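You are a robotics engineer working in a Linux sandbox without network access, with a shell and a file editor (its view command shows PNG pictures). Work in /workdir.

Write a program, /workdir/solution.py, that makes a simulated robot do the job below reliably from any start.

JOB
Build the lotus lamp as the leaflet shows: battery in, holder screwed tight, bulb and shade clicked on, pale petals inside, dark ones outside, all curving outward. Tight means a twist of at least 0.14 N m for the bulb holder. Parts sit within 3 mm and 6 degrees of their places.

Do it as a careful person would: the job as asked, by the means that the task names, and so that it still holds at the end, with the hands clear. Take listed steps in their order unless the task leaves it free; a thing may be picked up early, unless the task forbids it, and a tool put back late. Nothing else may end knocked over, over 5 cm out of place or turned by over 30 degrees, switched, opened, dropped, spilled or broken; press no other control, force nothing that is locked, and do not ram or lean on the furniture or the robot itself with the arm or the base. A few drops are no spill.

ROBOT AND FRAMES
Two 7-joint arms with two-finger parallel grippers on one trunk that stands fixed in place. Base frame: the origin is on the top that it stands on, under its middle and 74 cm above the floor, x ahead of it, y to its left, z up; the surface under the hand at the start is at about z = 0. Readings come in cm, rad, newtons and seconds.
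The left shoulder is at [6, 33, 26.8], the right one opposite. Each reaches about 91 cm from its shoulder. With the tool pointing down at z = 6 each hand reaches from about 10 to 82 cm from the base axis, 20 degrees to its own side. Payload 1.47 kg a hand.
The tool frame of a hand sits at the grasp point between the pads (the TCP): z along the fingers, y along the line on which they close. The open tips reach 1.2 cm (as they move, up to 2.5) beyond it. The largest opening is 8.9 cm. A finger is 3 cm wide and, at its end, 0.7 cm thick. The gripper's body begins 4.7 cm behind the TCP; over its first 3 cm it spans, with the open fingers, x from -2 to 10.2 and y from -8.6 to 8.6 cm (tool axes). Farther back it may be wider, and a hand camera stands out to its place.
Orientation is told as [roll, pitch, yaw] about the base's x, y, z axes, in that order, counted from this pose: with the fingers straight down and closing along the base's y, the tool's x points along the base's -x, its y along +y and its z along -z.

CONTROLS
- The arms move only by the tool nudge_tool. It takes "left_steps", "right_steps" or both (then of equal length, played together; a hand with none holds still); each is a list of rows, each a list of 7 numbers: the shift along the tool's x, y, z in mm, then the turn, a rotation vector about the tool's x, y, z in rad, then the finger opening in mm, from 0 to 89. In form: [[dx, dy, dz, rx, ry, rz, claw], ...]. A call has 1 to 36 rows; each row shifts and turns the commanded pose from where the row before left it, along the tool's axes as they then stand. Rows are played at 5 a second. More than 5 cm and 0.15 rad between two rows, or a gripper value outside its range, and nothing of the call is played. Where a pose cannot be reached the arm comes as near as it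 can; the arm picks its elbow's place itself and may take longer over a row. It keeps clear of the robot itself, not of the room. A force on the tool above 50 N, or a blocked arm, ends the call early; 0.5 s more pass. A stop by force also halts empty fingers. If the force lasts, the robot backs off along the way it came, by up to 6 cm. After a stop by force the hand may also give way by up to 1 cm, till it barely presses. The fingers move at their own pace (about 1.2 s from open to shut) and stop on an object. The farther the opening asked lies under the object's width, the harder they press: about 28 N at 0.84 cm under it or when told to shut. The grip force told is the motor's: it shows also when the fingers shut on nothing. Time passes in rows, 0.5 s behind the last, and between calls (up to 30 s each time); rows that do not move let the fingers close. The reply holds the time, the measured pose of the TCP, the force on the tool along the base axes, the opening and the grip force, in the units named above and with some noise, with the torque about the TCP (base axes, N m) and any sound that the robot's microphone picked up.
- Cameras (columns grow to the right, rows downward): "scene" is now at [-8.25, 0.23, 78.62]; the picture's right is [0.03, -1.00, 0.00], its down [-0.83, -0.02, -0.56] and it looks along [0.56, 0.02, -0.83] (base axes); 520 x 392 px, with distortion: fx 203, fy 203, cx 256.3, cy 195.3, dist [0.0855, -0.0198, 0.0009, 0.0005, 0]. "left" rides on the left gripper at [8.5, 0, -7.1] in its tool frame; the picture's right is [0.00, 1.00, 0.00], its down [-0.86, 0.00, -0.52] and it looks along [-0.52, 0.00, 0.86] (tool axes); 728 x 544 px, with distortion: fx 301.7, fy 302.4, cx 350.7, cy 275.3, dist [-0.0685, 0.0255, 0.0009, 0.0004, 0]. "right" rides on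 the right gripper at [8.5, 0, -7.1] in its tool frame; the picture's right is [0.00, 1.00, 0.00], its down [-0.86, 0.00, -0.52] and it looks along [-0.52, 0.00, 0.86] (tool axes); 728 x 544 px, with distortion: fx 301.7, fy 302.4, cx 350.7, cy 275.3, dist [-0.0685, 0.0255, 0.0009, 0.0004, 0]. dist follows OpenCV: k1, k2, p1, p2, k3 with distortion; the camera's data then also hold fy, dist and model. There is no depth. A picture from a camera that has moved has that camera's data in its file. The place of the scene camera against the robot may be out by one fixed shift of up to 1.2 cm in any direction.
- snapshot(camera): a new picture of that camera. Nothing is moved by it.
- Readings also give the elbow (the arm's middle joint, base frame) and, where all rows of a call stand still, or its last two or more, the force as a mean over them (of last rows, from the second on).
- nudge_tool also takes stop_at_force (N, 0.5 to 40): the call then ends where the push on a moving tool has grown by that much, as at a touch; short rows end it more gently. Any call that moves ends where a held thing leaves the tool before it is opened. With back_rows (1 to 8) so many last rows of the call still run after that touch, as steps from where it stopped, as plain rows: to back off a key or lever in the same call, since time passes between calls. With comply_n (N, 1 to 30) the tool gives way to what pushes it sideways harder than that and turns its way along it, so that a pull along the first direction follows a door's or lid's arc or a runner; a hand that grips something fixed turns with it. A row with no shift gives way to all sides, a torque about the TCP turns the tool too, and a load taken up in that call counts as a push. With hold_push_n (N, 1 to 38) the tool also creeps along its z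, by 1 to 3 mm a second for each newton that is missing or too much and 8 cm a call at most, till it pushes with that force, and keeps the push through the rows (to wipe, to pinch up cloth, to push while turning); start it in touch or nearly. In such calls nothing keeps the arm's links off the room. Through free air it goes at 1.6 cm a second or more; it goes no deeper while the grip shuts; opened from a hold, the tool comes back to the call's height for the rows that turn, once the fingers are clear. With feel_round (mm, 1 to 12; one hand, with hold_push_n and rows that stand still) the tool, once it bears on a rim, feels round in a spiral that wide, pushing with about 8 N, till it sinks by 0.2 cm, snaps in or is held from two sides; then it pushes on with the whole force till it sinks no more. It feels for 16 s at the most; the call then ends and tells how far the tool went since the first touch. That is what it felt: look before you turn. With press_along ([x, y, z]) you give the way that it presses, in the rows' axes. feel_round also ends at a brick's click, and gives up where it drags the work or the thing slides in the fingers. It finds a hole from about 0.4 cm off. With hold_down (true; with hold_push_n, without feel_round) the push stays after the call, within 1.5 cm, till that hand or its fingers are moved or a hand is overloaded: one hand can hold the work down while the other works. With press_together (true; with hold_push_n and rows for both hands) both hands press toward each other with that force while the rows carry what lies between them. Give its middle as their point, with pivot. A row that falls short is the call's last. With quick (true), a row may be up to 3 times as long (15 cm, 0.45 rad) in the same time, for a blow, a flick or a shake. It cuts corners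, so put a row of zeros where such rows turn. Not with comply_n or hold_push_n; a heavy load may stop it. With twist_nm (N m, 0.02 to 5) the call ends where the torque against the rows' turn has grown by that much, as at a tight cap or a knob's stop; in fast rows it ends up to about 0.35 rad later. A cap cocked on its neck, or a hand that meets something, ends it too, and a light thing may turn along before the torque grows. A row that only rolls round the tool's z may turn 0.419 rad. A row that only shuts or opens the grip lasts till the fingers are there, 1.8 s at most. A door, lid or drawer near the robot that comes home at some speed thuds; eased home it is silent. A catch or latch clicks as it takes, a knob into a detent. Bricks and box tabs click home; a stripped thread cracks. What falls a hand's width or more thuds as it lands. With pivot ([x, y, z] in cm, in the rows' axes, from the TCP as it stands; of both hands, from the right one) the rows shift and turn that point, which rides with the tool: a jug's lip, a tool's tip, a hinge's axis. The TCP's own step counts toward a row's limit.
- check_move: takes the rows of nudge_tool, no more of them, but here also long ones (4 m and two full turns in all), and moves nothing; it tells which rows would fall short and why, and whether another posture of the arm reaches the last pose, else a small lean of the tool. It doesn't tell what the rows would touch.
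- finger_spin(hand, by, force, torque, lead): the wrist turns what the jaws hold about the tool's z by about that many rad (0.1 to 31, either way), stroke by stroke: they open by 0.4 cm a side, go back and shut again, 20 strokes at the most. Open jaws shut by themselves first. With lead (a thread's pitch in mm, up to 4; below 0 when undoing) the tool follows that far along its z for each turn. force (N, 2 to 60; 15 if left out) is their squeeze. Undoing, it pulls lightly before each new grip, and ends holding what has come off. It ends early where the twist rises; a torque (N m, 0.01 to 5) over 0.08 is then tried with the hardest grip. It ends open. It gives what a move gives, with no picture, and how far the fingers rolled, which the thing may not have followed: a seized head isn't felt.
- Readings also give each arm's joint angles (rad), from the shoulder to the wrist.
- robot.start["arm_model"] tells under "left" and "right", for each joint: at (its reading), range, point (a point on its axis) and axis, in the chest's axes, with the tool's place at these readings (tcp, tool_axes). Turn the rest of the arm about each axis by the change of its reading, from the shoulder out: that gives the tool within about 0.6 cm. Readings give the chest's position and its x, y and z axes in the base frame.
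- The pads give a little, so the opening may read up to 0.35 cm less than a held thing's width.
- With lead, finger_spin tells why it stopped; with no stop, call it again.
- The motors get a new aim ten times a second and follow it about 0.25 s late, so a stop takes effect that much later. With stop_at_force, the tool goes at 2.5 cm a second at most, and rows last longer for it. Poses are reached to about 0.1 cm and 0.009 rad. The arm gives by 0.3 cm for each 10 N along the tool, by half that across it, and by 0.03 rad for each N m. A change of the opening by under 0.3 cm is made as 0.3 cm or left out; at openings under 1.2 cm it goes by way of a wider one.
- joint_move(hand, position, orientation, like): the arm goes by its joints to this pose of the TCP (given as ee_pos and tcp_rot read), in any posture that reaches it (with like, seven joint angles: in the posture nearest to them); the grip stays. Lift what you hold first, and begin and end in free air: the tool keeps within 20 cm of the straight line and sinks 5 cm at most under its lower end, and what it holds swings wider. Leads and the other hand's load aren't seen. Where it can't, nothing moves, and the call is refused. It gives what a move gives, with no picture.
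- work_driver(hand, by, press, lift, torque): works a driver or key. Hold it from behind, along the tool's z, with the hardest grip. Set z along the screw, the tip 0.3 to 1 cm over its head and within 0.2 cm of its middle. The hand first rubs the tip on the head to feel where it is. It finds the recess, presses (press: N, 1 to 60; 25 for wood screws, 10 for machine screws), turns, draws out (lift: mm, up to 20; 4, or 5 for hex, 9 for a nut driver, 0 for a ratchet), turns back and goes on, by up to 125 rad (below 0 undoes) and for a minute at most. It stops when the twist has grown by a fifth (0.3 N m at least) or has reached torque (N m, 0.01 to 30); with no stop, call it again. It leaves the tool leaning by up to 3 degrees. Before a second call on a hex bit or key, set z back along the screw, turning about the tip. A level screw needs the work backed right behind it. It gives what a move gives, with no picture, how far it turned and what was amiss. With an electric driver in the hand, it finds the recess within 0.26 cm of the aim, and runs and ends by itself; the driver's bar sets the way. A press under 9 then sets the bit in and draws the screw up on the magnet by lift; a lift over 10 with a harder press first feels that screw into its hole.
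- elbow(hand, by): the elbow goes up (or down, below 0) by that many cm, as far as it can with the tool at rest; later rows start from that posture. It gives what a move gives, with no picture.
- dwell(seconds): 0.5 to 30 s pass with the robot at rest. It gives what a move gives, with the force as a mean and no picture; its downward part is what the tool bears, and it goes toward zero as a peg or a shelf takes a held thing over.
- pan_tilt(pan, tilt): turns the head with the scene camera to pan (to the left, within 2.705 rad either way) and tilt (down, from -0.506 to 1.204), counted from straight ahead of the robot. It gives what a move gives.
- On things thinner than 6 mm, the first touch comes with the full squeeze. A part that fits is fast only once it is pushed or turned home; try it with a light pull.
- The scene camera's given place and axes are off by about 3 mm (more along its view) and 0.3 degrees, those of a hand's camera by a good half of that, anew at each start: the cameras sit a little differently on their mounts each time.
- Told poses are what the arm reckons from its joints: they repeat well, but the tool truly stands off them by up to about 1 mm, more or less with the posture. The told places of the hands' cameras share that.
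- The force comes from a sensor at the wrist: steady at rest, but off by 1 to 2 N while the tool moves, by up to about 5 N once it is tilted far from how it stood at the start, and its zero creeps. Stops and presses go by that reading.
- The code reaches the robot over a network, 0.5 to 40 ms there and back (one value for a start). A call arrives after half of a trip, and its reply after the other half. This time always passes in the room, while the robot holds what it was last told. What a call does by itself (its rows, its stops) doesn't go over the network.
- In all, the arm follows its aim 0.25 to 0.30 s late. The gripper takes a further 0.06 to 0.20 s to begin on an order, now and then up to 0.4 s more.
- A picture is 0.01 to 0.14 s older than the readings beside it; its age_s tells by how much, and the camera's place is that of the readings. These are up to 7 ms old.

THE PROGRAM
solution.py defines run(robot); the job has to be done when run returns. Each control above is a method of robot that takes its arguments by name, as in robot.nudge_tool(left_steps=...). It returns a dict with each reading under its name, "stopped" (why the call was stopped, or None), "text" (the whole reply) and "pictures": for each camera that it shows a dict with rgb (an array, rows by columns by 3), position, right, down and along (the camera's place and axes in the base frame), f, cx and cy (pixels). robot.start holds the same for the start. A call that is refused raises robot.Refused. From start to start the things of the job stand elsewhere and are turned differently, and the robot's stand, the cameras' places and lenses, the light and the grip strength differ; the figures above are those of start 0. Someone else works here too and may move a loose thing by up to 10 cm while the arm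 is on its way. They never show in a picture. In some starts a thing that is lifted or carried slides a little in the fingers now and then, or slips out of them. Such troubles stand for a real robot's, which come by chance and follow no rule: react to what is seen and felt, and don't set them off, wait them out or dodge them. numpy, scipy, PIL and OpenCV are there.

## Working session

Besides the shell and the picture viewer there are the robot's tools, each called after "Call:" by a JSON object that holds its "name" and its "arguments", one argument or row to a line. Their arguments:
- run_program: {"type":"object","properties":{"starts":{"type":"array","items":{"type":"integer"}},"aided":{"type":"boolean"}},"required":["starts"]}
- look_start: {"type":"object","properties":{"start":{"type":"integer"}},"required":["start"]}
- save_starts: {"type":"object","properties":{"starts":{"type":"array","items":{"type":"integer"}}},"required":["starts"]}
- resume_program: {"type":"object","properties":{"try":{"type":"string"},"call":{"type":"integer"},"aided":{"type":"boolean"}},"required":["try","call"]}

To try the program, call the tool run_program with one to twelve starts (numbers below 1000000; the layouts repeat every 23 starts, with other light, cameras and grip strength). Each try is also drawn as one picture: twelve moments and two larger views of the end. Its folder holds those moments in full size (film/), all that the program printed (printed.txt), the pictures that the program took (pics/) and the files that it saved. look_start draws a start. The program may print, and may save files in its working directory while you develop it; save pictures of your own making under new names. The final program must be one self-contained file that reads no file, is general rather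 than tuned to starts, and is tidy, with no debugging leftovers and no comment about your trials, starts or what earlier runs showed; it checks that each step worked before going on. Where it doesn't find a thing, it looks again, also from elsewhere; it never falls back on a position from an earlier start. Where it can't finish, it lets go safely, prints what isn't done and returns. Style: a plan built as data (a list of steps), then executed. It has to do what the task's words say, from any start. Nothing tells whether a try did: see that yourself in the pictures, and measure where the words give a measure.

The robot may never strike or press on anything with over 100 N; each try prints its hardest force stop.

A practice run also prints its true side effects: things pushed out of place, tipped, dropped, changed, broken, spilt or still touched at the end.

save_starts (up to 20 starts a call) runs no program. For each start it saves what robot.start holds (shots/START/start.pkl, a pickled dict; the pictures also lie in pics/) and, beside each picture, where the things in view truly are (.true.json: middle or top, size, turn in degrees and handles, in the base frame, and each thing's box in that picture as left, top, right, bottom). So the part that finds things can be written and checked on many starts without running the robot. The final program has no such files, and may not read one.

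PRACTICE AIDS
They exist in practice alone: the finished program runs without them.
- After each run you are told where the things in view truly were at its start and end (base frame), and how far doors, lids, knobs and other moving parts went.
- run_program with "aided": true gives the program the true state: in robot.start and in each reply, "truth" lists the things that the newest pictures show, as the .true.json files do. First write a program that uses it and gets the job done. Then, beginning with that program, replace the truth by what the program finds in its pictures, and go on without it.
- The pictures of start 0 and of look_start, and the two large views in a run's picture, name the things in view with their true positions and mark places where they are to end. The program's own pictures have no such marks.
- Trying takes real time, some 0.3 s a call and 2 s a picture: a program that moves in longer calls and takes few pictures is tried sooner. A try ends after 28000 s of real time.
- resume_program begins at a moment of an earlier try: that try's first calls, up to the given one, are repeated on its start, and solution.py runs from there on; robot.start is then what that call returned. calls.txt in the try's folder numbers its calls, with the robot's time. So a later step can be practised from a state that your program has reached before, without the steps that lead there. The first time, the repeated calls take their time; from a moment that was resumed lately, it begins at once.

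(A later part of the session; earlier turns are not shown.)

```bash
cd /workdir; grep -c "other way round" runs/*/log.txt | grep -v ":0"; for r in 045_start244; do grep -E "====|!!!!|RES drag |put_down|Not done|built|measure|make_out|RES pick|RES choose" runs/$r/log.txt | cut -c1-150 | grep -B4 -A8 '!!!!' | head -120; done; cat dev/log.py
```

```text
runs/040_start117/log.txt:2
runs/040_start121/log.txt:2
runs/040_start129/log.txt:2
runs/040_start135/log.txt:4
runs/045_start241/log.txt:2
runs/045_start244/log.txt:4
runs/045_start250/log.txt:2
RES   measure.make_out 1v s0.47 foot[-0.03  0.   -0.11] r[0. 0. 0.] err[-0.   -0.02  0.04] dtilt0
RES   measure.make_out 2v s0.48 foot[-0.05  0.   -0.1 ] r[ 0. -0.  0.] err[-0.01 -0.02  0.03] dtilt0
RES   measure.make_out 2v s0.48 foot[ 0.09  0.   -0.17] r[ 0. -1.  0.] err[-0.01 -0.02  0.02] dtilt0
RES   measure.make_out 2v s0.48 foot[-0.02 -0.    0.  ] r[-0. -0. -0.] err[-0.   -0.01  0.03] dtilt0
RES !!!! Awkward the battery is not held so that it can be passed on 
RES put_down {}
RES pick left battery [34.11 14.08  2.39] w3.0/4.4 at[ 0.   -0.    4.37] tilt0.03 m2.12 endTrue
RES   measure.make_out 1v s0.59 foot[ 0.04 -0.   -0.13] r[  -0.    0. -150.] err[-0.   -0.1  -0.19] dtilt-1
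RES   measure.make_out 1v s0.72 foot[ 0.23 -0.   -0.36] r[  -1.    0. -150.] err[0.09 0.05 0.04] dtilt-0
RES   measure.make_out 2v s0.59 foot[ 0.18 -0.01 -0.33] r[   0.   -0. -150.] err[0.07 0.03 0.01] dtilt-1
RES   measure.make_out 2v s0.58 foot[ 0.13 -0.   -0.21] r[ 0. -0. -0.] err[0.07 0.03 0.02] dtilt-1
RES   measure.make_out 2v s0.58 foot[-0.04 -0.    0.  ] r[ 0. -1. -0.] err[0.08 0.04 0.03] dtilt-1
RES ==== holder screwed tight t207.3 n130 cpu48
--
RES   measure.make_out 2v s0.89 foot[ 0.01 -0.2   0.05] r[ 1.  0. -1.] err[-0.02  0.08  0.08] dtilt1 dyaw0
RES   measure.make_out 2v s0.88 foot[ 0.02  0.01 -0.05] r[-0.  0.  0.] err[-0.01  0.08  0.09] dtilt1 dyaw0
RES ==== pale petal in socket 8 t907.7 n583 cpu76
RES pick right pale petal [ 47.6  -25.19   1.9 ] w2.0/3.4 at[-1.    1.96  0.78] tilt0.60 m-0.43 endFalse
RES !!!! Trouble the pale petal lies the other way round 
RES pick right pale petal [ 47.6  -25.37   2.13] w1.6/2.4 at[-0.   -1.35  0.53] tilt0.02 m1.16 endFalse
RES !!!! Trouble the pale petal lies the other way round 
RES pick right pale petal [ 47.58 -25.4    1.44] w1.6/3.0 at[-0.    2.16  0.78] tilt0.60 m0.92 endFalse
RES   hand_over.make_out 1v s0.85 foot[-0.17 -0.11 -0.05] r[ 0. -2.  0.] err[-0.01  0.13 -0.07] dtilt2 dyaw-0
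RES   measure.make_out 1v s0.85 foot[-0.02  0.01  0.02] r[ 0. -0.  0.] err[-0.01  0.03 -0.17] dtilt2 dyaw-0
RES   measure.make_out 1v s0.80 foot[-0.1  -0.04  0.01] r[0. 1. 0.] err[-0.05 -0.15 -0.1 ] dtilt1 dyaw-0
RES   measure.make_out 2v s0.75 foot[0.   0.01 0.11] r[ 0.  1. -0.] err[-0.01 -0.02 -0.14] dtilt1 dyaw0
RES   measure.make_out 2v s0.75 foot[ 0.03 -0.    0.09] r[ 0.  1. -0.] err[-0.01 -0.02 -0.14] dtilt1 dyaw0
RES   measure.make_out 2v s0.75 foot[0.1  0.05 0.1 ] r[-0.  0. -0.] err[-0.01 -0.02 -0.14] dtilt1 dyaw0
RES   measure.make_out 1v s0.90 foot[ 0.04 -0.01 -0.08] r[-1. -0.  0.] err[ 0.02  0.08 -0.03] dtilt0 dyaw-0
--
RES   measure.make_out 1v s0.40 foot[-0.04 -0.54 -0.4 ] r[-5. -1.  6.] err[ 0.18 -0.3  -1.5 ] dtilt-74 dyaw-8
RES   measure.make_out 2v s0.29 foot[-0.04 -0.12  0.04] r[-0.  2.  1.] err[-0.08 -0.16 -1.5 ] dtilt-78 dyaw-1
RES   measure.make_out 2v s0.28 foot[-0.01 -0.04  0.03] r[-0.  2.  0.] err[-0.08 -0.14 -1.5 ] dtilt-77 dyaw-2
RES   measure.make_out 2v s0.24 foot[ 0.29 -0.1   0.07] r[ 2. -0.  2.] err[ 0.29 -0.06 -1.35] dtilt-74 dyaw-8
RES !!!! Trouble the dark petal in the right hand is not to be made out 
RES   hand_over.make_out 1v s0.40 foot[-0.02 -0.09 -0.02] r[-0. -0.  0.] err[ 0.    0.04 -1.6 ] dtilt-76 dyaw-1
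RES   measure.make_out 1v s0.39 foot[ 0.02 -0.05 -0.08] r[-1. -1.  0.] err[-0.01  0.07 -1.61] dtilt-76 dyaw-2
RES   measure.make_out 1v s0.38 foot[-0.01 -0.59 -0.49] r[-3. -2.  6.] err[ 0.17 -0.25 -1.51] dtilt-75 dyaw-7
RES   measure.make_out 2v s0.30 foot[-0.01 -0.05 -0.09] r[-2.  1.  0.] err[-0.01 -0.09 -1.52] dtilt-78 dyaw-2
RES   measure.make_out 2v s0.30 foot[-0.01 -0.02 -0.05] r[-1.  1.  0.] err[-0.01 -0.07 -1.51] dtilt-78 dyaw-3
RES   measure.make_out 2v s0.29 foot[0.01 0.51 0.39] r[-0.  2. -6.] err[-0.01 -0.11 -1.5 ] dtilt-78 dyaw-3
RES !!!! Trouble the left hand missed the dark petal 
RES   hand_over.make_out 1v s0.40 foot[-0.04 -0.06  0.63] r[0. 3. 0.] err[-0.09  0.09 -1.66] dtilt-84 dyaw-3
RES   measure.make_out 1v s0.39 foot[0.02 0.02 0.08] r[ 1.  0. -0.] err[-0.09  0.1  -1.57] dtilt-84 dyaw-2
RES   measure.make_out 1v s0.39 foot[-0.05 -0.51 -0.37] r[-4. -1.  6.] err[ 0.17 -0.27 -1.48] dtilt-83 dyaw-10
RES   measure.make_out 2v s0.30 foot[0.   0.03 0.  ] r[ 0.  1. -0.] err[-0.09 -0.06 -1.48] dtilt-85 dyaw-2
RES   measure.make_out 2v s0.30 foot[-0.02  0.01 -0.07] r[-0.  1. -0.] err[-0.09 -0.06 -1.49] dtilt-85 dyaw-2
RES   measure.make_out 2v s0.30 foot[0.06 0.52 0.54] r[ 5.  4. -7.] err[-0.1  -0.1  -1.45] dtilt-87 dyaw-1
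RES !!!! Trouble the left hand missed the dark petal 
RES put_down {}
RES pick right dark petal [ 58.16 -10.48   1.42] w1.6/3.0 at[ 0.   -2.29  0.76] tilt0.01 m1.59 endFalse
RES   hand_over.make_out 1v s0.78 foot[-0.05 -0.08 -0.09] r[-0. -0.  0.] err[-0.1   0.07  0.02] dtilt-0 dyaw-0
RES   measure.make_out 1v s0.78 foot[ 0.   -0.   -0.01] r[-0.  0. -0.] err[-0.11  0.07  0.02] dtilt-0 dyaw-0
RES   measure.make_out 1v s0.84 foot[-0.14 -0.01 -0.11] r[ 1. -1. -0.] err[-0.11 -0.07 -0.01] dtilt0 dyaw0
RES   measure.make_out 2v s0.79 foot[ 0.03  0.   -0.07] r[ 1. -0. -0.] err[-0.09  0.1   0.04] dtilt-0 dyaw-0
RES   measure.make_out 2v s0.79 foot[ 0.03  0.   -0.05] r[ 1. -0.  0.] err[-0.09  0.1   0.04] dtilt-0 dyaw-0
RES   measure.make_out 2v s0.79 foot[0.17 0.01 0.05] r[-0.  0.  0.] err[-0.09  0.09  0.04] dtilt-0 dyaw0
--
RES   measure.make_out 2v s0.79 foot[ 0.03 -0.07  0.01] r[ 1.  0. -2.] err[ 0.01 -0.11  0.08] dtilt-0 dyaw0
RES   measure.make_out 2v s0.79 foot[ 0.02  0.03 -0.  ] r[-0.  0.  0.] err[ 0.01 -0.11  0.08] dtilt-0 dyaw1
RES ==== dark petal in socket 6 t1368.2 n901 cpu101
RES pick left dark petal [54.06 27.89  2.73] w1.9/3.3 at[ 0.49 -1.81  0.7 ] tilt0.30 m1.67 endFalse
RES !!!! Changed the dark petal is not where it was 
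RES pick left dark petal [46.22 50.01  0.55] w1.6/3.0 at[-0.   -2.42  0.86] tilt0.03 m1.17 endFalse
RES   hand_over.make_out 1v s0.74 foot[ 0.09  0.03 -0.1 ] r[ 1. -0.  0.] err[-0.04 -0.01  0.04] dtilt-1 dyaw-0
RES   measure.make_out 1v s0.74 foot[-0.01 -0.   -0.02] r[ 0. -0.  0.] err[-0.04 -0.02  0.05] dtilt-1 dyaw-0
RES   measure.make_out 1v s0.84 foot[-0.22  0.02 -0.06] r[ 0. -0.  0.] err[-0.1   0.15 -0.08] dtilt-0 dyaw-1
RES   measure.make_out 2v s0.79 foot[-0.   -0.02 -0.04] r[ 1. -0.  0.] err[-0.05 -0.03  0.05] dtilt-0 dyaw-0
RES   measure.make_out 2v s0.79 foot[ 0.01 -0.02 -0.03] r[ 0. -0.  0.] err[-0.05 -0.03  0.05] dtilt-0 dyaw-0
RES   measure.make_out 2v s0.79 foot[ 0.22 -0.04  0.02] r[ 0.  0. -0.] err[-0.05 -0.02  0.05] dtilt-0 dyaw-0
RES   measure.make_out 1v s0.75 foot[-0.07  0.28 -0.  ] r[-1. -0.  0.] err[-0.06 -0.13  0.08] dtilt0 dyaw-0

# ---- logging of the program's own findings (development only)
import os
SPY = None
def terr(thing, pose=None):
    pose = np.eye(4) if pose is None else pose
    T = pose @ thing.pose; mid = carry(T, thing.kind.shape.middle)
    c = [t for t in SPY.truth or [] if t['name'][:4] == thing.kind.name[:4]]
    if not c: return ''
    t = min(c, key=lambda t: np.linalg.norm(mid - t['centre']))
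    return f'err{mid - t["centre"]} dtilt{np.degrees(np.arccos(np.clip(T[2,2],-1,1))) - t.get("tilt", 0):.0f}' + (f' dyaw{(np.degrees(np.arctan2(T[1,0],T[0,0])) - t["yaw"] + 180) % 360 - 180:.0f}' if thing.kind.is_petal else '')
def dump(tag, **k):
    with open('things.pk', 'ab') as f: pickle.dump(dict(k, tag=tag, n=SPY.n), f)
def wrap(cls, name, before=None, after=None):
    f = getattr(cls, name)
    def g(*a, **k):
        if before: before(*a, **k)
        r = f(*a, **k)
        if after: after(r, *a, **k)
        return r
    setattr(cls, name, g)
def rv(T): return np.degrees(unspin(T[:3, :3])).round(0)
def pack(t): return t and (t.kind.name, t.pose, t.support)
def _step(s, st):
    global BUILDER
    BUILDER = s
    print(f'RES ==== {st.title} t{s.body.reply["clock"]} n{SPY.n} cpu{time.process_time():.0f}')
    save_state()
def save_state():
    s = BUILDER; b = s.bench
    with open('states.pk', 'ab') as f: pickle.dump(dict(n=SPY.n, base=b.base, board=b.board, loose=[pack(t) for t in b.loose], done={k.title: pack(t) for k, t in s.done.items()}, fresh=b.fresh,
        arms={a.name: (a.mount, a.offset, a.target, a.opening, pack(a.held), a.grasp and a.grasp.__dict__) for a in b.arms}), f)
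wrap(Builder, 'carry_out', _step)
wrap(Builder, 'bring', lambda *a: (print(f'RES bring n{SPY.n}'), save_state()))
wrap(Builder, 'recover', lambda *a: save_state())
class Enough(BaseException): pass
def _enough(s, t, attempt):
    if attempt > 5 or s.body.reply['clock'] > 2100 or attempt > 1 and 'tight' in str(t): raise Enough()
wrap(Builder, 'recover', _enough)
wrap(Builder, 'recover', lambda s, t, a: print(f'RES !!!! {type(t).__name__} {t}', '' if isinstance(t, Trouble) else 'RES EXC ' + ''.join(traceback.format_exception(t))))
wrap(Fetcher, 'pick', lambda s, arm, th, g, path: print(f'RES pick {arm.name} {th.kind.name} {th.middle} w{g.width:.1f}/{g.opening:.1f} at{inverse(g.hold)[:3,3]} tilt{np.arccos(-g.pose[2,2]):.2f} m{g.merit:.2f} end{g.by_end}'))
wrap(Fetcher, 'put_down', lambda s, arm, **k: print('RES put_down', k))
wrap(Fetcher, "push", lambda s, th: print(f'RES drag {th.kind.name} {th.middle} n{SPY.n}'), lambda r, s, th: print('RES dragged', r))
wrap(Fetcher, 'hand_over', lambda s, arm: print('RES hand_over'))
wrap(Fetcher, 'show', lambda s, arm, *a: print('RES show', a))
wrap(Builder, 'tighten', None, lambda r, s, arm: print('RES tighten', r))
wrap(Bench, 'look_for_base', lambda s: print('RES look_for_base'))
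wrap(Arm, 'feel_round', lambda s: print('RES feel_round'))
wrap(Builder, 'take_back', lambda s, *a: print('RES take_back', a[3:]))
wrap(Fetcher, 'upside_down', None, lambda r, *a: print('RES upside_down', r))
wrap(Arm, 'bear', None, lambda r, s, g, *a, **k: print(f'RES   bear {(s.pose - g)[:3, 3]} F{s.force}'))
def _stocked(r, s, views, centre, span, margin):
    print(f'RES stock {centre} {[sum(t.kind is k for t in s.loose) for k in KINDS]} cpu{time.process_time():.0f} mem{resource.getrusage(0).ru_maxrss//1024}')
    dump('stock', base=s.base, loose=[(t.kind.name, t.pose, t.support) for t in s.loose], views=[v.n for v in views if v], centre=centre, span=span)
    if not os.path.exists('found.pk'): pickle.dump((s.base, [(t.kind.name, t.pose, t.support) for t in s.loose]), open('found.pk', 'wb'))
wrap(Bench, 'take_stock', None, _stocked)
def _located(r, s):
    print('RES base', s.base[:3, 3], rv(s.base), [a.offset for a in s.arms])
    pickle.dump((s.base, {a.name: (a.mount, a.offset) for a in s.arms}), open('cal.pk', 'wb'))
wrap(Bench, 'locate', None, _located)
_fb = Bench.follow_base
def _follow(s, view):
    b = s.base; r = _fb(s, view); print('RES base moved', (s.base - b)[:3, 3], rv(inverse(b) @ s.base), 'same' * (b is s.base)); return r
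Bench.follow_base = _follow
_settle = settle
def settle(thing, views, *a, **k):
    r = _settle(thing, views, *a, **k)
    who = sys._getframe(1).f_code.co_name
    if who not in ('confirm', 'standing_petals', '<listcomp>', '<genexpr>'):
        print(f'RES   {who} s{r.support:.2f} fill{filled(r, views[-1:])[1]:.2f} d{r.middle - thing.middle} r{rv(inverse(thing.pose) @ r.pose)} {terr(r)}')
        dump(who, kind=thing.kind.name, before=thing.pose, after=r.pose, views=[v.n for v in views])
    return r
_fih = fit_in_hand
def fit_in_hand(thing, views, play):
    r = _fih(thing, views, play); fr = sys._getframe(1)
    while fr.f_code.co_name[0] == '<': fr = fr.f_back
    arm = fr.f_locals['self']
    print(f'RES   {fr.f_back.f_code.co_name}.{fr.f_code.co_name} {len(views)}v s{r.support:.2f} foot{(r.pose - thing.pose)[:3,3]} r{rv(r.pose @ inverse(thing.pose))} {terr(r, arm.pose)}')
    dump('hand', kind=thing.kind.name, before=thing.pose, after=r.pose, views=[v.n for v in views], tool=arm.pose, play=play, arm=arm.name)
    return r
wrap(Arm, 'feel', None, lambda r, s, *a, **k: print(f'RES   feel short{r:.2f} F{s.force}'))
wrap(Builder, 'touch', None, lambda r, s, *a, **k: print(f'RES   touch height{r:.2f} snaps{s.body.snaps}'))
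wrap(Builder, 'lower', None, lambda r, s, arm, st, seat: print(f'RES   lowered {(inverse(s.bench.base @ seat) @ arm.pose @ arm.held.pose)[:3,3]} F{arm.force} w{arm.width}'))
_sq = Fetcher.squeeze
def _squeeze(arm, kind, width):
    r = _sq(arm, kind, width); print(f'RES   squeeze {r} w{arm.width}/{width:.2f} g{arm.grip_force}'); return r
Fetcher.squeeze = staticmethod(_squeeze)
_run = run
START = int(os.getcwd().split('start')[-1])
RESUME = None
def load_state(b, run, n):
    f = open(f'/workdir/runs/{run}/states.pk', 'rb')
    while True:
        s = pickle.load(f)
        if s['n'] == n: break
    KD = {k.name: k for k in KINDS}; un = lambda t: t and Thing(KD[t[0]], t[1], t[2]); bench = b.bench
    bench.board = s.get('board', s['base'])
    bench.base, bench.loose, bench.fresh, bench.surveyed = s['base'], [un(t) for t in s['loose']], s['fresh'], True
    b.done = {st: un(s['done'][st.title]) for st in PLAN if st.title in s['done']}; bench.fitted = list(b.done.values())
    for a in bench.arms:
        a.mount, a.offset, a.target, a.opening, held, g = s['arms'][a.name]; a.held, a.grasp = un(held), g and Grasp(**g)
    bench.update(); SPY.n = n
    return b
def run(robot):
    global SPY, PLAN
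    SPY = robot = Spy(robot)
    PLAN = subset(PLAN)
    if RESUME:
        init = Builder.__init__
        def loaded(s, r): init(s, r); load_state(s, *RESUME)
        Builder.__init__ = loaded; Bench.locate = lambda s: None
        survey = Bench.survey
        def skip(s): Bench.survey = survey
        Bench.survey = skip
    try: _run(robot)
    except Enough: print('gave up early')
    except Exception: print('RES EXC', traceback.format_exc())
    print(f'RES end cpu{time.process_time():.0f} mem{resource.getrusage(0).ru_maxrss//1024}')
    sys.stdout = robot.out
    L = open('log.txt').read().split('\n')
    print(sum('====' in l for l in L), 'steps', sum('!!!!' in l for l in L), 'troubles', 'EXC' * any('RES EXC' in l for l in L), L[-3][:60], L[-2])
def subset(P): return P
```

```bash
cd /workdir; for r in 040_start117 040_start121 040_start129 040_start135 045_start241 045_start244 045_start250; do echo == $r; grep -E "RES" runs/$r/log.txt | grep -E "RES pick|RES   pick|!!!!" | cut -c1-150 | grep -B3 -A3 'other way' ; done | cut -c5-140; echo;  grep -E "RES" runs/045_start244/log.txt | grep -E "RES pick|RES   pick|!!!!" | cut -c5-150 | grep -B4 'not to be made'
```

```text
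40_start117
pick right battery [ 63.11 -26.28   2.65] w3.0/4.4 at[ 0.   -0.    4.37] tilt0.03 m2.12 endTrue
  pick s0.52 fill0.87 d[-0.01  0.01 -0.2 ] r[-0.  0.  0.] err[ 0.1  -0.07 -0.15] dtilt1
  pick s0.62 fill0.88 d[-0.11 -0.12 -0.39] r[-0. -0.  0.] err[-0.01 -0.19 -0.54] dtilt179
!!!! Trouble the battery lies the other way round 
pick right battery [ 62.99 -26.39   2.06] w3.0/4.4 at[ 0.    0.   -1.17] tilt0.02 m2.12 endFalse
  pick s0.61 fill0.89 d[-0.   -0.01 -0.  ] r[-0. -0. -0.] err[-0.01 -0.2  -0.54] dtilt179
  pick s0.59 fill0.89 d[-0.   -0.   -0.01] r[-0.  0.  0.] err[-0.02 -0.21 -0.55] dtilt1
40_start121
pick right battery [ 53.7  -14.39   2.54] w3.0/4.4 at[0.   0.   4.37] tilt0.03 m2.12 endTrue
  pick s0.48 fill0.77 d[ 0.02  0.02 -0.14] r[ 0. -0.  0.] err[ 0.02 -0.07 -0.2 ] dtilt2
  pick s0.58 fill0.80 d[ 0.12  0.24 -0.58] r[-0. -0. -0.] err[ 0.14  0.17 -0.78] dtilt179
!!!! Trouble the battery lies the other way round 
pick right battery [ 53.84 -14.13   1.82] w3.0/4.4 at[-0.   -0.   -1.17] tilt0.03 m2.12 endFalse
  pick s0.53 fill0.79 d[ 0.01  0.02 -0.01] r[-0. -0. -0.] err[ 0.15  0.19 -0.79] dtilt179
  pick s0.56 fill0.81 d[ 0.13  0.24 -0.5 ] r[-0.  0.  0.] err[ 0.28  0.43 -1.28] dtilt1
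40_start129
pick right battery [ 55.66 -16.64   2.96] w3.0/4.4 at[0.   0.   4.37] tilt0.07 m2.12 endTrue
  pick s0.48 fill0.80 d[ 0.03 -0.01 -0.07] r[-0. -0.  0.] err[0.2  0.05 0.28] dtilt4
  pick s0.57 fill0.82 d[-0.37 -0.18 -0.91] r[0. 0. 0.] err[-0.18 -0.13 -0.63] dtilt176
!!!! Trouble the battery lies the other way round 
pick right battery [ 55.32 -16.83   1.97] w3.0/4.4 at[ 0.    0.   -1.17] tilt0.06 m1.87 endFalse
  pick s0.53 fill0.84 d[0.04 0.14 0.  ] r[ 0.  0. -0.] err[-0.13  0.   -0.63] dtilt176
  pick s0.52 fill0.84 d[0.04 0.01 0.08] r[ 0. -0.  0.] err[-0.1   0.01 -0.55] dtilt3
40_start135
  pick s0.23 fill0.42 d[ 1.3  -0.19  0.13] r[-16.  10.  -3.] 
  pick s0.31 fill0.80 d[-0.   -0.11 -0.16] r[-2. -3. -0.] 
  pick s0.50 fill0.44 d[ 0.86 -0.19 -0.54] r[ 2. 21.  4.] 
!!!! Trouble the holder lies the other way round 
pick right holder [51.08 -7.95  6.53] w4.8/6.2 at[-0.    0.   -0.99] tilt0.04 m2.12 endFalse
  pick s0.33 fill0.37 d[-0.14  0.03  0.  ] r[ 0. -0. -0.] 
  pick s0.43 fill0.83 d[-0.11  0.09  1.  ] r[ 0. -0. -0.] 
!!!! Trouble the holder lies the other way round 
pick right holder [50.83 -7.82  7.53] w4.8/6.2 at[ 0.   -0.    3.89] tilt0.03 m2.12 endTrue
  pick s0.43 fill0.83 d[-0.04  0.03  0.06] r[0. 0. 0.] 
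  pick s0.33 fill0.37 d[ 0.1   0.04 -0.62] r[-0. -0. -0.] 
45_start241
pick left dark petal [54.28 42.15  1.61] w1.6/3.0 at[-0.   -2.12  0.69] tilt0.04 m1.83 endFalse
  pick s0.74 fill0.85 d[-0.06 -0.07 -0.03] r[1. 0. 0.] err[ 0.03 -0.03 -0.02] dtilt-0 dyaw0
  pick s0.81 fill0.85 d[ 0.09 -0.02 -0.05] r[4. 1. 2.] err[ 0.11 -0.06 -0.42] dtilt43 dyaw-180
!!!! Trouble the dark petal lies the other way round 
pick left dark petal [54.31 42.04  1.18] w1.7/3.1 at[ 0.19  1.77 -0.33] tilt0.00 m1.72 endFalse
  pick s0.76 fill0.85 d[ 0.01 -0.01 -0.  ] r[-1.  0. -0.] err[ 0.12 -0.07 -0.42] dtilt42 dyaw-180
  pick s0.78 fill0.85 d[-0.05 -0.01  0.  ] r[ 3. -2. -5.] err[ 0.06 -0.05 -0.08] dtilt-1 dyaw0
45_start244
pick right pale petal [ 47.6  -25.19   1.9 ] w2.0/3.4 at[-1.    1.96  0.78] tilt0.60 m-0.43 endFalse
  pick s0.67 fill0.91 d[ 0.02 -0.11  0.02] r[ 3. 10.  6.] err[ 0.03 -0.1   0.52] dtilt3 dyaw1
  pick s0.79 fill0.91 d[-0.08 -0.03 -0.03] r[-1.  2. 15.] err[-0.   -0.17  0.73] dtilt-21 dyaw-179
!!!! Trouble the pale petal lies the other way round 
pick right pale petal [ 47.6  -25.37   2.13] w1.6/2.4 at[-0.   -1.35  0.53] tilt0.02 m1.16 endFalse
  pick s0.72 fill0.91 d[-0.06 -0.21 -0.23] r[-6.  1. -0.] err[-0.06 -0.38  0.51] dtilt-15 dyaw180
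  pick s0.92 fill0.92 d[ 0.02  0.13 -0.22] r[-3.  0.  1.] err[-0.02 -0.2   0.04] dtilt8 dyaw-0
!!!! Trouble the pale petal lies the other way round 
pick right pale petal [ 47.58 -25.4    1.44] w1.6/3.0 at[-0.    2.16  0.78] tilt0.60 m0.92 endFalse
  pick s0.93 fill0.92 d[ 0.07  0.09 -0.02] r[-9.  0.  0.] err[ 0.05 -0.11  0.03] dtilt-0 dyaw-0
  pick s0.66 fill0.91 d[-0.02 -0.11  0.01] r[8. 0. 0.] err[ 0.02 -0.23  0.29] dtilt-35 dyaw180
45_start250
pick left dark petal [47.22 25.74  2.04] w2.0/3.4 at[-0.72  1.78  0.42] tilt0.30 m0.56 endFalse
  pick s0.44 fill0.79 d[ 0.08  0.03 -0.17] r[-3.  1. -2.] err[ 0.5   1.17 -0.63] dtilt30 dyaw-1
  pick s0.59 fill0.81 d[ 0.04 -0.01 -0.01] r[8. 1. 3.] err[ 0.66  1.12 -0.32] dtilt-13 dyaw-180
!!!! Trouble the dark petal lies the other way round 
pick left dark petal [65.44  4.99  0.81] w5.4/6.8 at[0.   0.69 7.88] tilt0.68 m0.50 endFalse
  pick s0.86 fill0.86 d[-0.11 -0.14  0.05] r[-1.  1.  1.] err[ 0.02 -0.16 -0.04] dtilt0 dyaw1
  pick s0.52 fill0.76 d[-0.12 -0.04 -0.33] r[5. 0. 1.] err[-0.2  -0.21 -0.7 ] dtilt42 dyaw-180

  pick s0.60 fill0.78 d[-0.04 -0.01 -0.19] r[ 2. -1.  0.] err[-1.11  0.83 -0.58] dtilt46 dyaw-1
  pick s0.61 fill0.80 d[ 0.    0.03 -0.02] r[13. -1. -2.] err[-1.08  0.84 -0.25] dtilt-7 dyaw179
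  pick s0.60 fill0.78 d[ 0.02 -0.   -0.06] r[ 3. -0.  0.] err[-1.1   0.83 -0.63] dtilt49 dyaw-1
  pick s0.59 fill0.82 d[-0.05  0.03  0.18] r[18.  0.  1.] err[-1.1   0.83 -0.11] dtilt-9 dyaw179
!!!! Trouble the dark petal in the right hand is not to be made out 
```

```bash
cd /workdir; cat dev/off.py dev/t_43.py dev/devlib.py; sed -n 1,202p src/30_views.py | grep -n "def \|^class "
```

```text
"""offline helpers: loads src/*.py"""
import glob,pickle,sys,time,json
for _f in sorted(glob.glob('/workdir/src/*.py')): exec(compile(open(_f).read(),_f,'exec'))
from scipy.optimize import least_squares
np.set_printoptions(precision=2,suppress=True,linewidth=180)
def pk(f): return pickle.load(open(f,'rb'))
def vw(f,mount=np.eye(4),cut=328):
    v=View(pk('/workdir/runs/'+f+'.pkl'),mount); v.free[cut:]=0; v.framed=v.free; v.name=f; return v
def dpose(d): return frame(spin(d[3:6]),d[:3])
def show(v,items,half=(90,70),sc=2,c=None):
    if c is None: c=v.project(carry(items[0][1],items[0][0].middle))
    x0,y0=np.clip(np.array(c)-half,0,np.array([728,544])-2*np.array(half)).astype(int)
    im=cv2.resize(v.rgb[y0:y0+2*half[1],x0:x0+2*half[0],::-1],None,fx=sc,fy=sc,interpolation=cv2.INTER_CUBIC)
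    for it in items:
        for u in (outline(v,it[0],it[1])[1]-[x0,y0]+.5)*sc-.5: cv2.circle(im,(int(u[0]*16),int(u[1]*16)),12,it[2] if len(it)>2 else (0,255,0),-1,cv2.LINE_AA,4)
    return im
def mont(ims,cols,out='a'):
    h=max(i.shape[0] for i in ims);w=max(i.shape[1] for i in ims)
    ims=[cv2.copyMakeBorder(i,0,h-i.shape[0],0,w-i.shape[1],0) for i in ims]
    while len(ims)%cols: ims.append(np.zeros_like(ims[0]))
    cv2.imwrite(f'/workdir/v/{out}.png',np.vstack([np.hstack(ims[i:i+cols]) for i in range(0,len(ims),cols)]))
def fit_shape(make,x,sig,groups,iters=(8,6,4,3,2,2,2),psig=(3,3,3,.5,.5,.5)):
    """groups: [(pose,[views])]; returns x, poses"""
    x=np.array(x,float);x0=x.copy();poses=[g[0] for g in groups];n=len(x)
    for reach in iters:
        sh=make(x);obs=[];(ed,shr)=sh.mark_edges;mid=shift(*sh.middle)
        for gi,(g,T) in enumerate(zip(groups,poses)):
            for v in g[1]:
                m,p,nr,mat=outline(v,sh,T)
                if len(m)==0: continue
                m=cKDTree(sh.marks).query(m)[1]
                d,w=find_edges(v,p,nr,mat,reach);obs.append((gi,v,ed[m],shr[m],p+d[:,None]*nr,nr,w))
        def res(y):
            P=make(y[:n]).points;r=[]
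            for gi,v,e,s,t,nr,w in obs:
                T=poses[gi]@mid@dpose(y[n+6*gi:])@inverse(mid);r.append(w*((v.project(carry(T,P[e[:,0]]*(1-s)+P[e[:,1]]*s))-t)*nr).sum(1))
            return np.r_[np.concatenate(r),.3*(y[:n]-x0)/sig,.3*y[n:]/np.tile(psig,len(poses))]
        s=least_squares(res,np.r_[x,np.zeros(6*len(poses))],loss='cauchy',f_scale=reach/4,max_nfev=12);x=s.x[:n]
        poses=[T@mid@dpose(s.x[n+6*i:])@inverse(mid) for i,T in enumerate(poses)]
    print(np.round(x,2).tolist(),'med',np.median(abs(s.fun)))
    return x,poses
def tri(vs,uvs):
    A=np.zeros((3,3));b=np.zeros(3)
    for v,uv in zip(vs,uvs):
        d=v.rays([uv])[0];M=np.eye(3)-np.outer(d,d);A+=M;b+=M@v.place
    return np.linalg.solve(A,b)
def lv(f,w=None,w2=None):
    d=pk(f if f.startswith('/') else '/workdir/runs/'+f+'.pkl');v=View.__new__(View);v.__dict__.update(d);v.tint=np.zeros(3,np.float32) if 'tint' not in d else d['tint']
    if 'hands' not in d:
        v.framed=np.zeros_like(v.free);v.framed[5:495,5:-5]=1;v.hands=[];v.slack=.06;v.add_hand(v.tool,w or 8.9,True)
        if w2: v.add_hand(v.other,w2,False)
    v.name=f;return v
def stream(f):
    out=[]
    with open(f,'rb') as f:
        while True:
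            try: out.append(pickle.load(f))
            except Exception: return out
def metas(run):
    out=stream(f'/workdir/runs/{run}/views.pk')
    fs=sorted(glob.glob(f'/workdir/runs/{run}/pics/*.json'),key=lambda f:int(f.split('/')[-1].split('_')[0]));fs=[f for f in fs if 'true' not in f and '/000_' not in f]
    js=[json.load(open(f))['position'] for f in fs];i=0
    for m in out:
        for j in range(i,len(fs)):
            if m['cam'] in fs[j][-11:] and np.abs(np.subtract(js[j],m['told'][:3,3])).max()<.25: m['file']=fs[j][:-4]+'png';i=j+1;break
    return out
KD={k.name:k for k in KINDS}
class Run:
    def __init__(s,run):
        s.run=glob.glob(f'/workdir/runs/*{run}')[-1].split('/')[-1];s.m={m['n']:m for m in metas(s.run)};s.things=stream(f'/workdir/runs/{s.run}/things.pk')
    def view(s,n): return mkview(s.run,s.m[n])
    def at(s,n,tag=None): return [t for t in s.things if t['n']==n and tag in(None,t['tag'])]
    def pic(s,n,half=(110,90),sc=2,i=-1,k=-1,plain=False):
        t=s.at(n)[i];v=s.view(t['views'][k]);T=t.get('tool',np.eye(4));sh=KD[t['kind']].shape
        im=show(v,[] if plain else [(sh,T@t['after'])],half,sc,v.project(carry(T@t['after'],sh.middle)));cv2.putText(im,f'{s.run[9:]}#{n}',(4,14),0,.5,(255,255,0),1);return im
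def mkview(run,m,off=0):
    v=View.__new__(View);v.shadow=0.;v.__dict__.update(m);v.free=cv2.imdecode(m['png'],0);v.framed=np.zeros_like(v.free);v.framed[5:495,5:-5]=1
    v.rgb=np.ascontiguousarray(cv2.imread(m['file'])[...,::-1]);return v
def survey(run,n=23):
    ms=metas(run)[:n];vs=[mkview(run,m) for m in ms]
    try: base,cal=pk(f'/workdir/runs/{run}/cal.pk')
    except FileNotFoundError: return None,vs,[]
    if run.startswith('021'):
        try: base,cal=pk(f'/workdir/runs/{run}/cal2.pk')
        except FileNotFoundError:
            base[2,3]=0;c={h:calibrate(base,[v for v in vs[:6] if v.cam==h]) for h in('left','right')};base=blend(c['left'][0],c['right'][0],.5)
            cal={h:(m,(base-b)[:3,3]) for h,(b,m) in c.items()};pickle.dump((base,cal),open(f'/workdir/runs/{run}/cal2.pk','wb'));print(cal['left'][1],base[:3,3])
        for v in vs: v.pose=shift(*cal[v.cam][1])@v.told@cal[v.cam][0]
    for v in vs: v.balance(carry(base,BOARD))
    tr={}
    for m in ms:
        for t in m['truth'] or []: tr[(t['name'],round(t['centre'][0]),round(t['centre'][1]))]=t
    out=[]
    for t in tr.values():
        if not any(t['name']==o['name'] and np.linalg.norm(np.subtract(t['centre'],o['centre']))<.3 for o in out): out.append(t)
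    return base,vs,out
RUNS=[f'021_start{s}' for s in(1,4,7,12,13,19)]
from off import *
R=Run(sys.argv[1]);ims=[]
for n in map(int,sys.argv[2:]):
    ts=[t for t in R.things if t['tag']!='stock' and n in t['views']]
    v=R.view(n)
    if ts:
        t=ts[0] if len(ts)==2 else ts[-1];T=t.get('tool',np.eye(4));sh=KD[t['kind']].shape
        im=show(v,[(sh,T@t['after'])],(80,70),2)
    else: im=show(v,[],(160,140),1,v.project(np.array([44,2,8.])))
    cv2.putText(im,f'#{n} {v.cam}',(4,14),0,.5,(255,255,0),1);ims.append(im)
mont(ims,5)

# ======== development aids (not part of the final program)
import sys, time, pickle, warnings, traceback, resource
warnings.filterwarnings('ignore')
np.set_printoptions(precision=2, suppress=True, linewidth=170)
class Spy:
    """Logs every call to log.txt."""
    def __init__(s, robot):
        s.r = robot; s.start = robot.start; s.Refused = robot.Refused; s.n = 0; s.truth = None; s.last = robot.start
        s.out = sys.stdout; sys.stdout = open('log.txt', 'w', buffering=1)
    def __getattr__(s, name):
        f = getattr(s.r, name)
        def g(**k):
            s.n += 1
            try: r = f(**k)
            except s.Refused as e:
                print(f'#{s.n} {name} REFUSED {e}', {a: np.round(b, 3).tolist() if isinstance(b, list) else b for a, b in k.items()} if name == 'joint_move' else '', s.last[k['hand'] + '_joint angles'] if 'hand' in k else ''); s.n -= 1; raise
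            s.truth = r.get('truth')
            if name == 'snapshot': print(f'#{s.n} snap {k["camera"]} cpu{time.process_time():.0f}'); return r
            if 'clock' not in r: return r
            hs = [h for h in ('left', 'right') if h + '_steps' in k or k.get('hand') == h]
            opt = {a: b for a, b in k.items() if not a.endswith('_steps') and a not in ('hand', 'position', 'orientation', 'like')}
            extra = [l for l in r['text'].split('\n') if not l.startswith(('left_', 'right_', 'chest', 'head', 'clock', 'left joints', 'right joints', 'truth'))]
            print(f'#{s.n} t{r["clock"]} {name[:5]}', *[f'{h[0].upper()} {r[h+"_ee_pos"]} {r[h+"_tcp_rot"]} F{r[h+"_wrist_force"]} w{r[h+"_gripper_width"]} g{r[h+"_gripper_force"]}' + f' T{r[h+"_wrist_torque"][2]} q{np.round(r[h+"_joint angles"],2)}' for h in hs], opt or '', ' | '.join(extra)[:330])
            s.last = r
            return r
        return g
_look = Arm.look
def _saved_look(self):
    v = _look(self); r = self.body.robot
    meta = {k: x for k, x in v.__dict__.items() if k not in ('rgb', 'free', 'framed')}
    meta.update(n=r.n, cam=self.name, tool=self.pose, width=self.width, truth=r.truth, png=cv2.imencode('.png', v.free)[1])
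    v.n = r.n
    with open('views.pk', 'ab') as f: pickle.dump(meta, f)
    return v
Arm.look = _saved_look
7:class View:
10:    def __init__(self, picture, offset=np.zeros(3), mount=np.eye(4)):
23:    def project(self, points):
33:    def rays(self, pixels):
37:    def at_height(self, pixels, z):
41:    def colours(self, pixels=None):
47:    def balance(self, board):
57:    def sees(self, points):
66:    def add_hand(self, pose, width, own):
73:    def behind(self, things):
83:    def within(self, pose, slack):
94:def sample(image, pixels):
102:def paint(view, shape, pose):
114:def outline(view, shape, pose):
135:def find_edges(view, pixels, normals, material, reach):
160:def twist(change):
167:def refine(shape, pose, views, reaches=(7, 5, 3, 2, 2), play=(1.5, 0.4), edges=outline):
```

```bash
cd /workdir; sed -n 118,202p src/30_views.py
```

```text
    rim = front[one] != front[two]
    seam = front[one] & front[two] & (facing[one] + facing[two] > 0.5) & (shape.materials[one] != shape.materials[two])
    marks = np.flatnonzero(rim | seam)
    one, two = one[marks], two[marks]
    inner = np.where(front[one] & (~front[two] | (shape.materials[one] < shape.materials[two])), one, two)
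    outward = np.where(rim[marks, None], shape.normals[one] + shape.normals[two],
                       shape.centres[one + two - inner] - shape.centres[inner])
    spots = shape.marks[marks]
    pixels, ahead, out = view.project(carry(pose, [spots, spots + 0.1 * shape.runs[marks], spots + 0.05 * outward]))
    normals = unit(ahead - pixels) @ [[0, 1], [-1, 0]]
    normals *= np.sign(np.sum(normals * (out - pixels), 1, keepdims=True))
    material = shape.materials[inner]
    within, without = sample(image, np.round([pixels - 1.2 * normals, pixels + 2 * normals]))
    keep = (within == material + 1) & (without != material + 1) & view.sees(carry(pose, spots))
    return spots[keep], pixels[keep], normals[keep], material[keep]


def find_edges(view, pixels, normals, material, reach):
    """Where along each normal the material ends, in pixels, and how clear that edge is.

    With no material it looks for the end of a yellow gleam.
    """
    steps = np.arange(-reach - 3, reach + 3.1, 0.5)
    line = pixels[:, None] + steps[:, None] * normals[:, None]
    rgb = ndimage.gaussian_filter1d(sample(view.rgb, line).astype(np.float32), 1.2 if material is None else 2, 1)
    change = (rgb[:, 4:-6] - rgb[:, 6:-4]) / (rgb[:, 5:-5].mean(-1, keepdims=True) + 40)
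    if material is None:
        contrast = np.maximum(change @ np.float32([0.5, 0.5, -0.5]), 0)
        clarity = np.sqrt(contrast)
    else:
        grey, colours = change.mean(-1), view.colours(line)
        like, lit = (likeness(colours + np.float32([0, 0, light]), material[:, None]) for light in (0, view.shadow))
        contrast = np.sqrt(0.5 * grey ** 2 + 4 * ((change - grey[..., None]) ** 2).sum(-1))
        clarity = np.sqrt(contrast) * (0.15 + np.maximum(like, lit)[:, :-10]) * (1 - 0.6 * like[:, 10:])
    peak = (contrast[:, 1:-1] >= contrast[:, :-2]) & (contrast[:, 1:-1] >= contrast[:, 2:])
    steps, clarity = steps[6:-6], clarity[:, 1:-1] * peak
    rows, best = np.arange(len(pixels)), np.argmax(clarity * np.exp(-0.5 * (steps / reach) ** 2), 1)
    before, at, after = (contrast[rows, best + k] for k in range(3))
    fine = np.clip(0.25 * (before - after) / np.minimum(before - 2 * at + after, -1e-6), -0.5, 0.5)
    return steps[best] + fine, np.minimum(clarity[rows, best] / 0.3, 1)


def twist(change):
    return frame(spin(change[3:]), change[:3])


NUDGES = np.array([twist(0.01 * row) for row in np.eye(7, 6, -1)])


def refine(shape, pose, views, reaches=(7, 5, 3, 2, 2), play=(1.5, 0.4), edges=outline):
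    """Moves the shape until its outline lies on the edges in the views.

    play is how far its place and its turn may be off. Returns the pose and the share of the outline that was found.
    """
    centre, count = shift(*shape.middle), 6 + 2 * len(views)
    slack = [view.slack * view.lens[0, 0] / np.linalg.norm(carry(pose, shape.middle) - view.place) for view in views]
    stiffness = 1 / np.r_[np.repeat(play, 6 // len(play)), np.repeat(slack, 2)] ** 2
    total, support = np.zeros(count), 0.0
    for reach in reaches:
        slopes, offsets, clarities = [], [], []
        for i, view in enumerate(views):
            spots, pixels, normals, material = edges(view, shape, pose)
            if len(spots):
                moved = pose @ centre @ NUDGES @ inverse(centre)
                moved = view.project(spots @ moved[:, :3, :3].transpose(0, 2, 1) + moved[:, None, :3, 3])
                own = slice(6 + 2 * i, 8 + 2 * i)
                slope = np.zeros((len(spots), count))
                slope[:, :6], slope[:, own] = 100 * np.sum((moved[1:] - moved[0]) * normals, -1).T, normals
                offset, clarity = find_edges(view, pixels + total[own], normals, material, reach)
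                slopes.append(slope)
                offsets.append(offset)
                clarities.append(clarity)
        if sum(map(len, offsets)) < 15:
            return pose, 0.0
        slope, offset, clarity = map(np.concatenate, (slopes, offsets, clarities))
        change = np.zeros(count)
        for scale in np.geomspace(reach, reach / 3.5, 5):
            weight = 0.3 * clarity ** 2 / (1 + ((offset - slope @ change) / scale) ** 2) ** 2
            change = np.linalg.solve((slope.T * weight) @ slope + np.diag(stiffness),
                                     slope.T @ (weight * offset) - stiffness * total)
        pose, total = pose @ centre @ twist(change[:6]) @ inverse(centre), total + change
        support = np.mean(clarity / (1 + (offset - slope @ change) ** 2))
    return pose, float(support)
```

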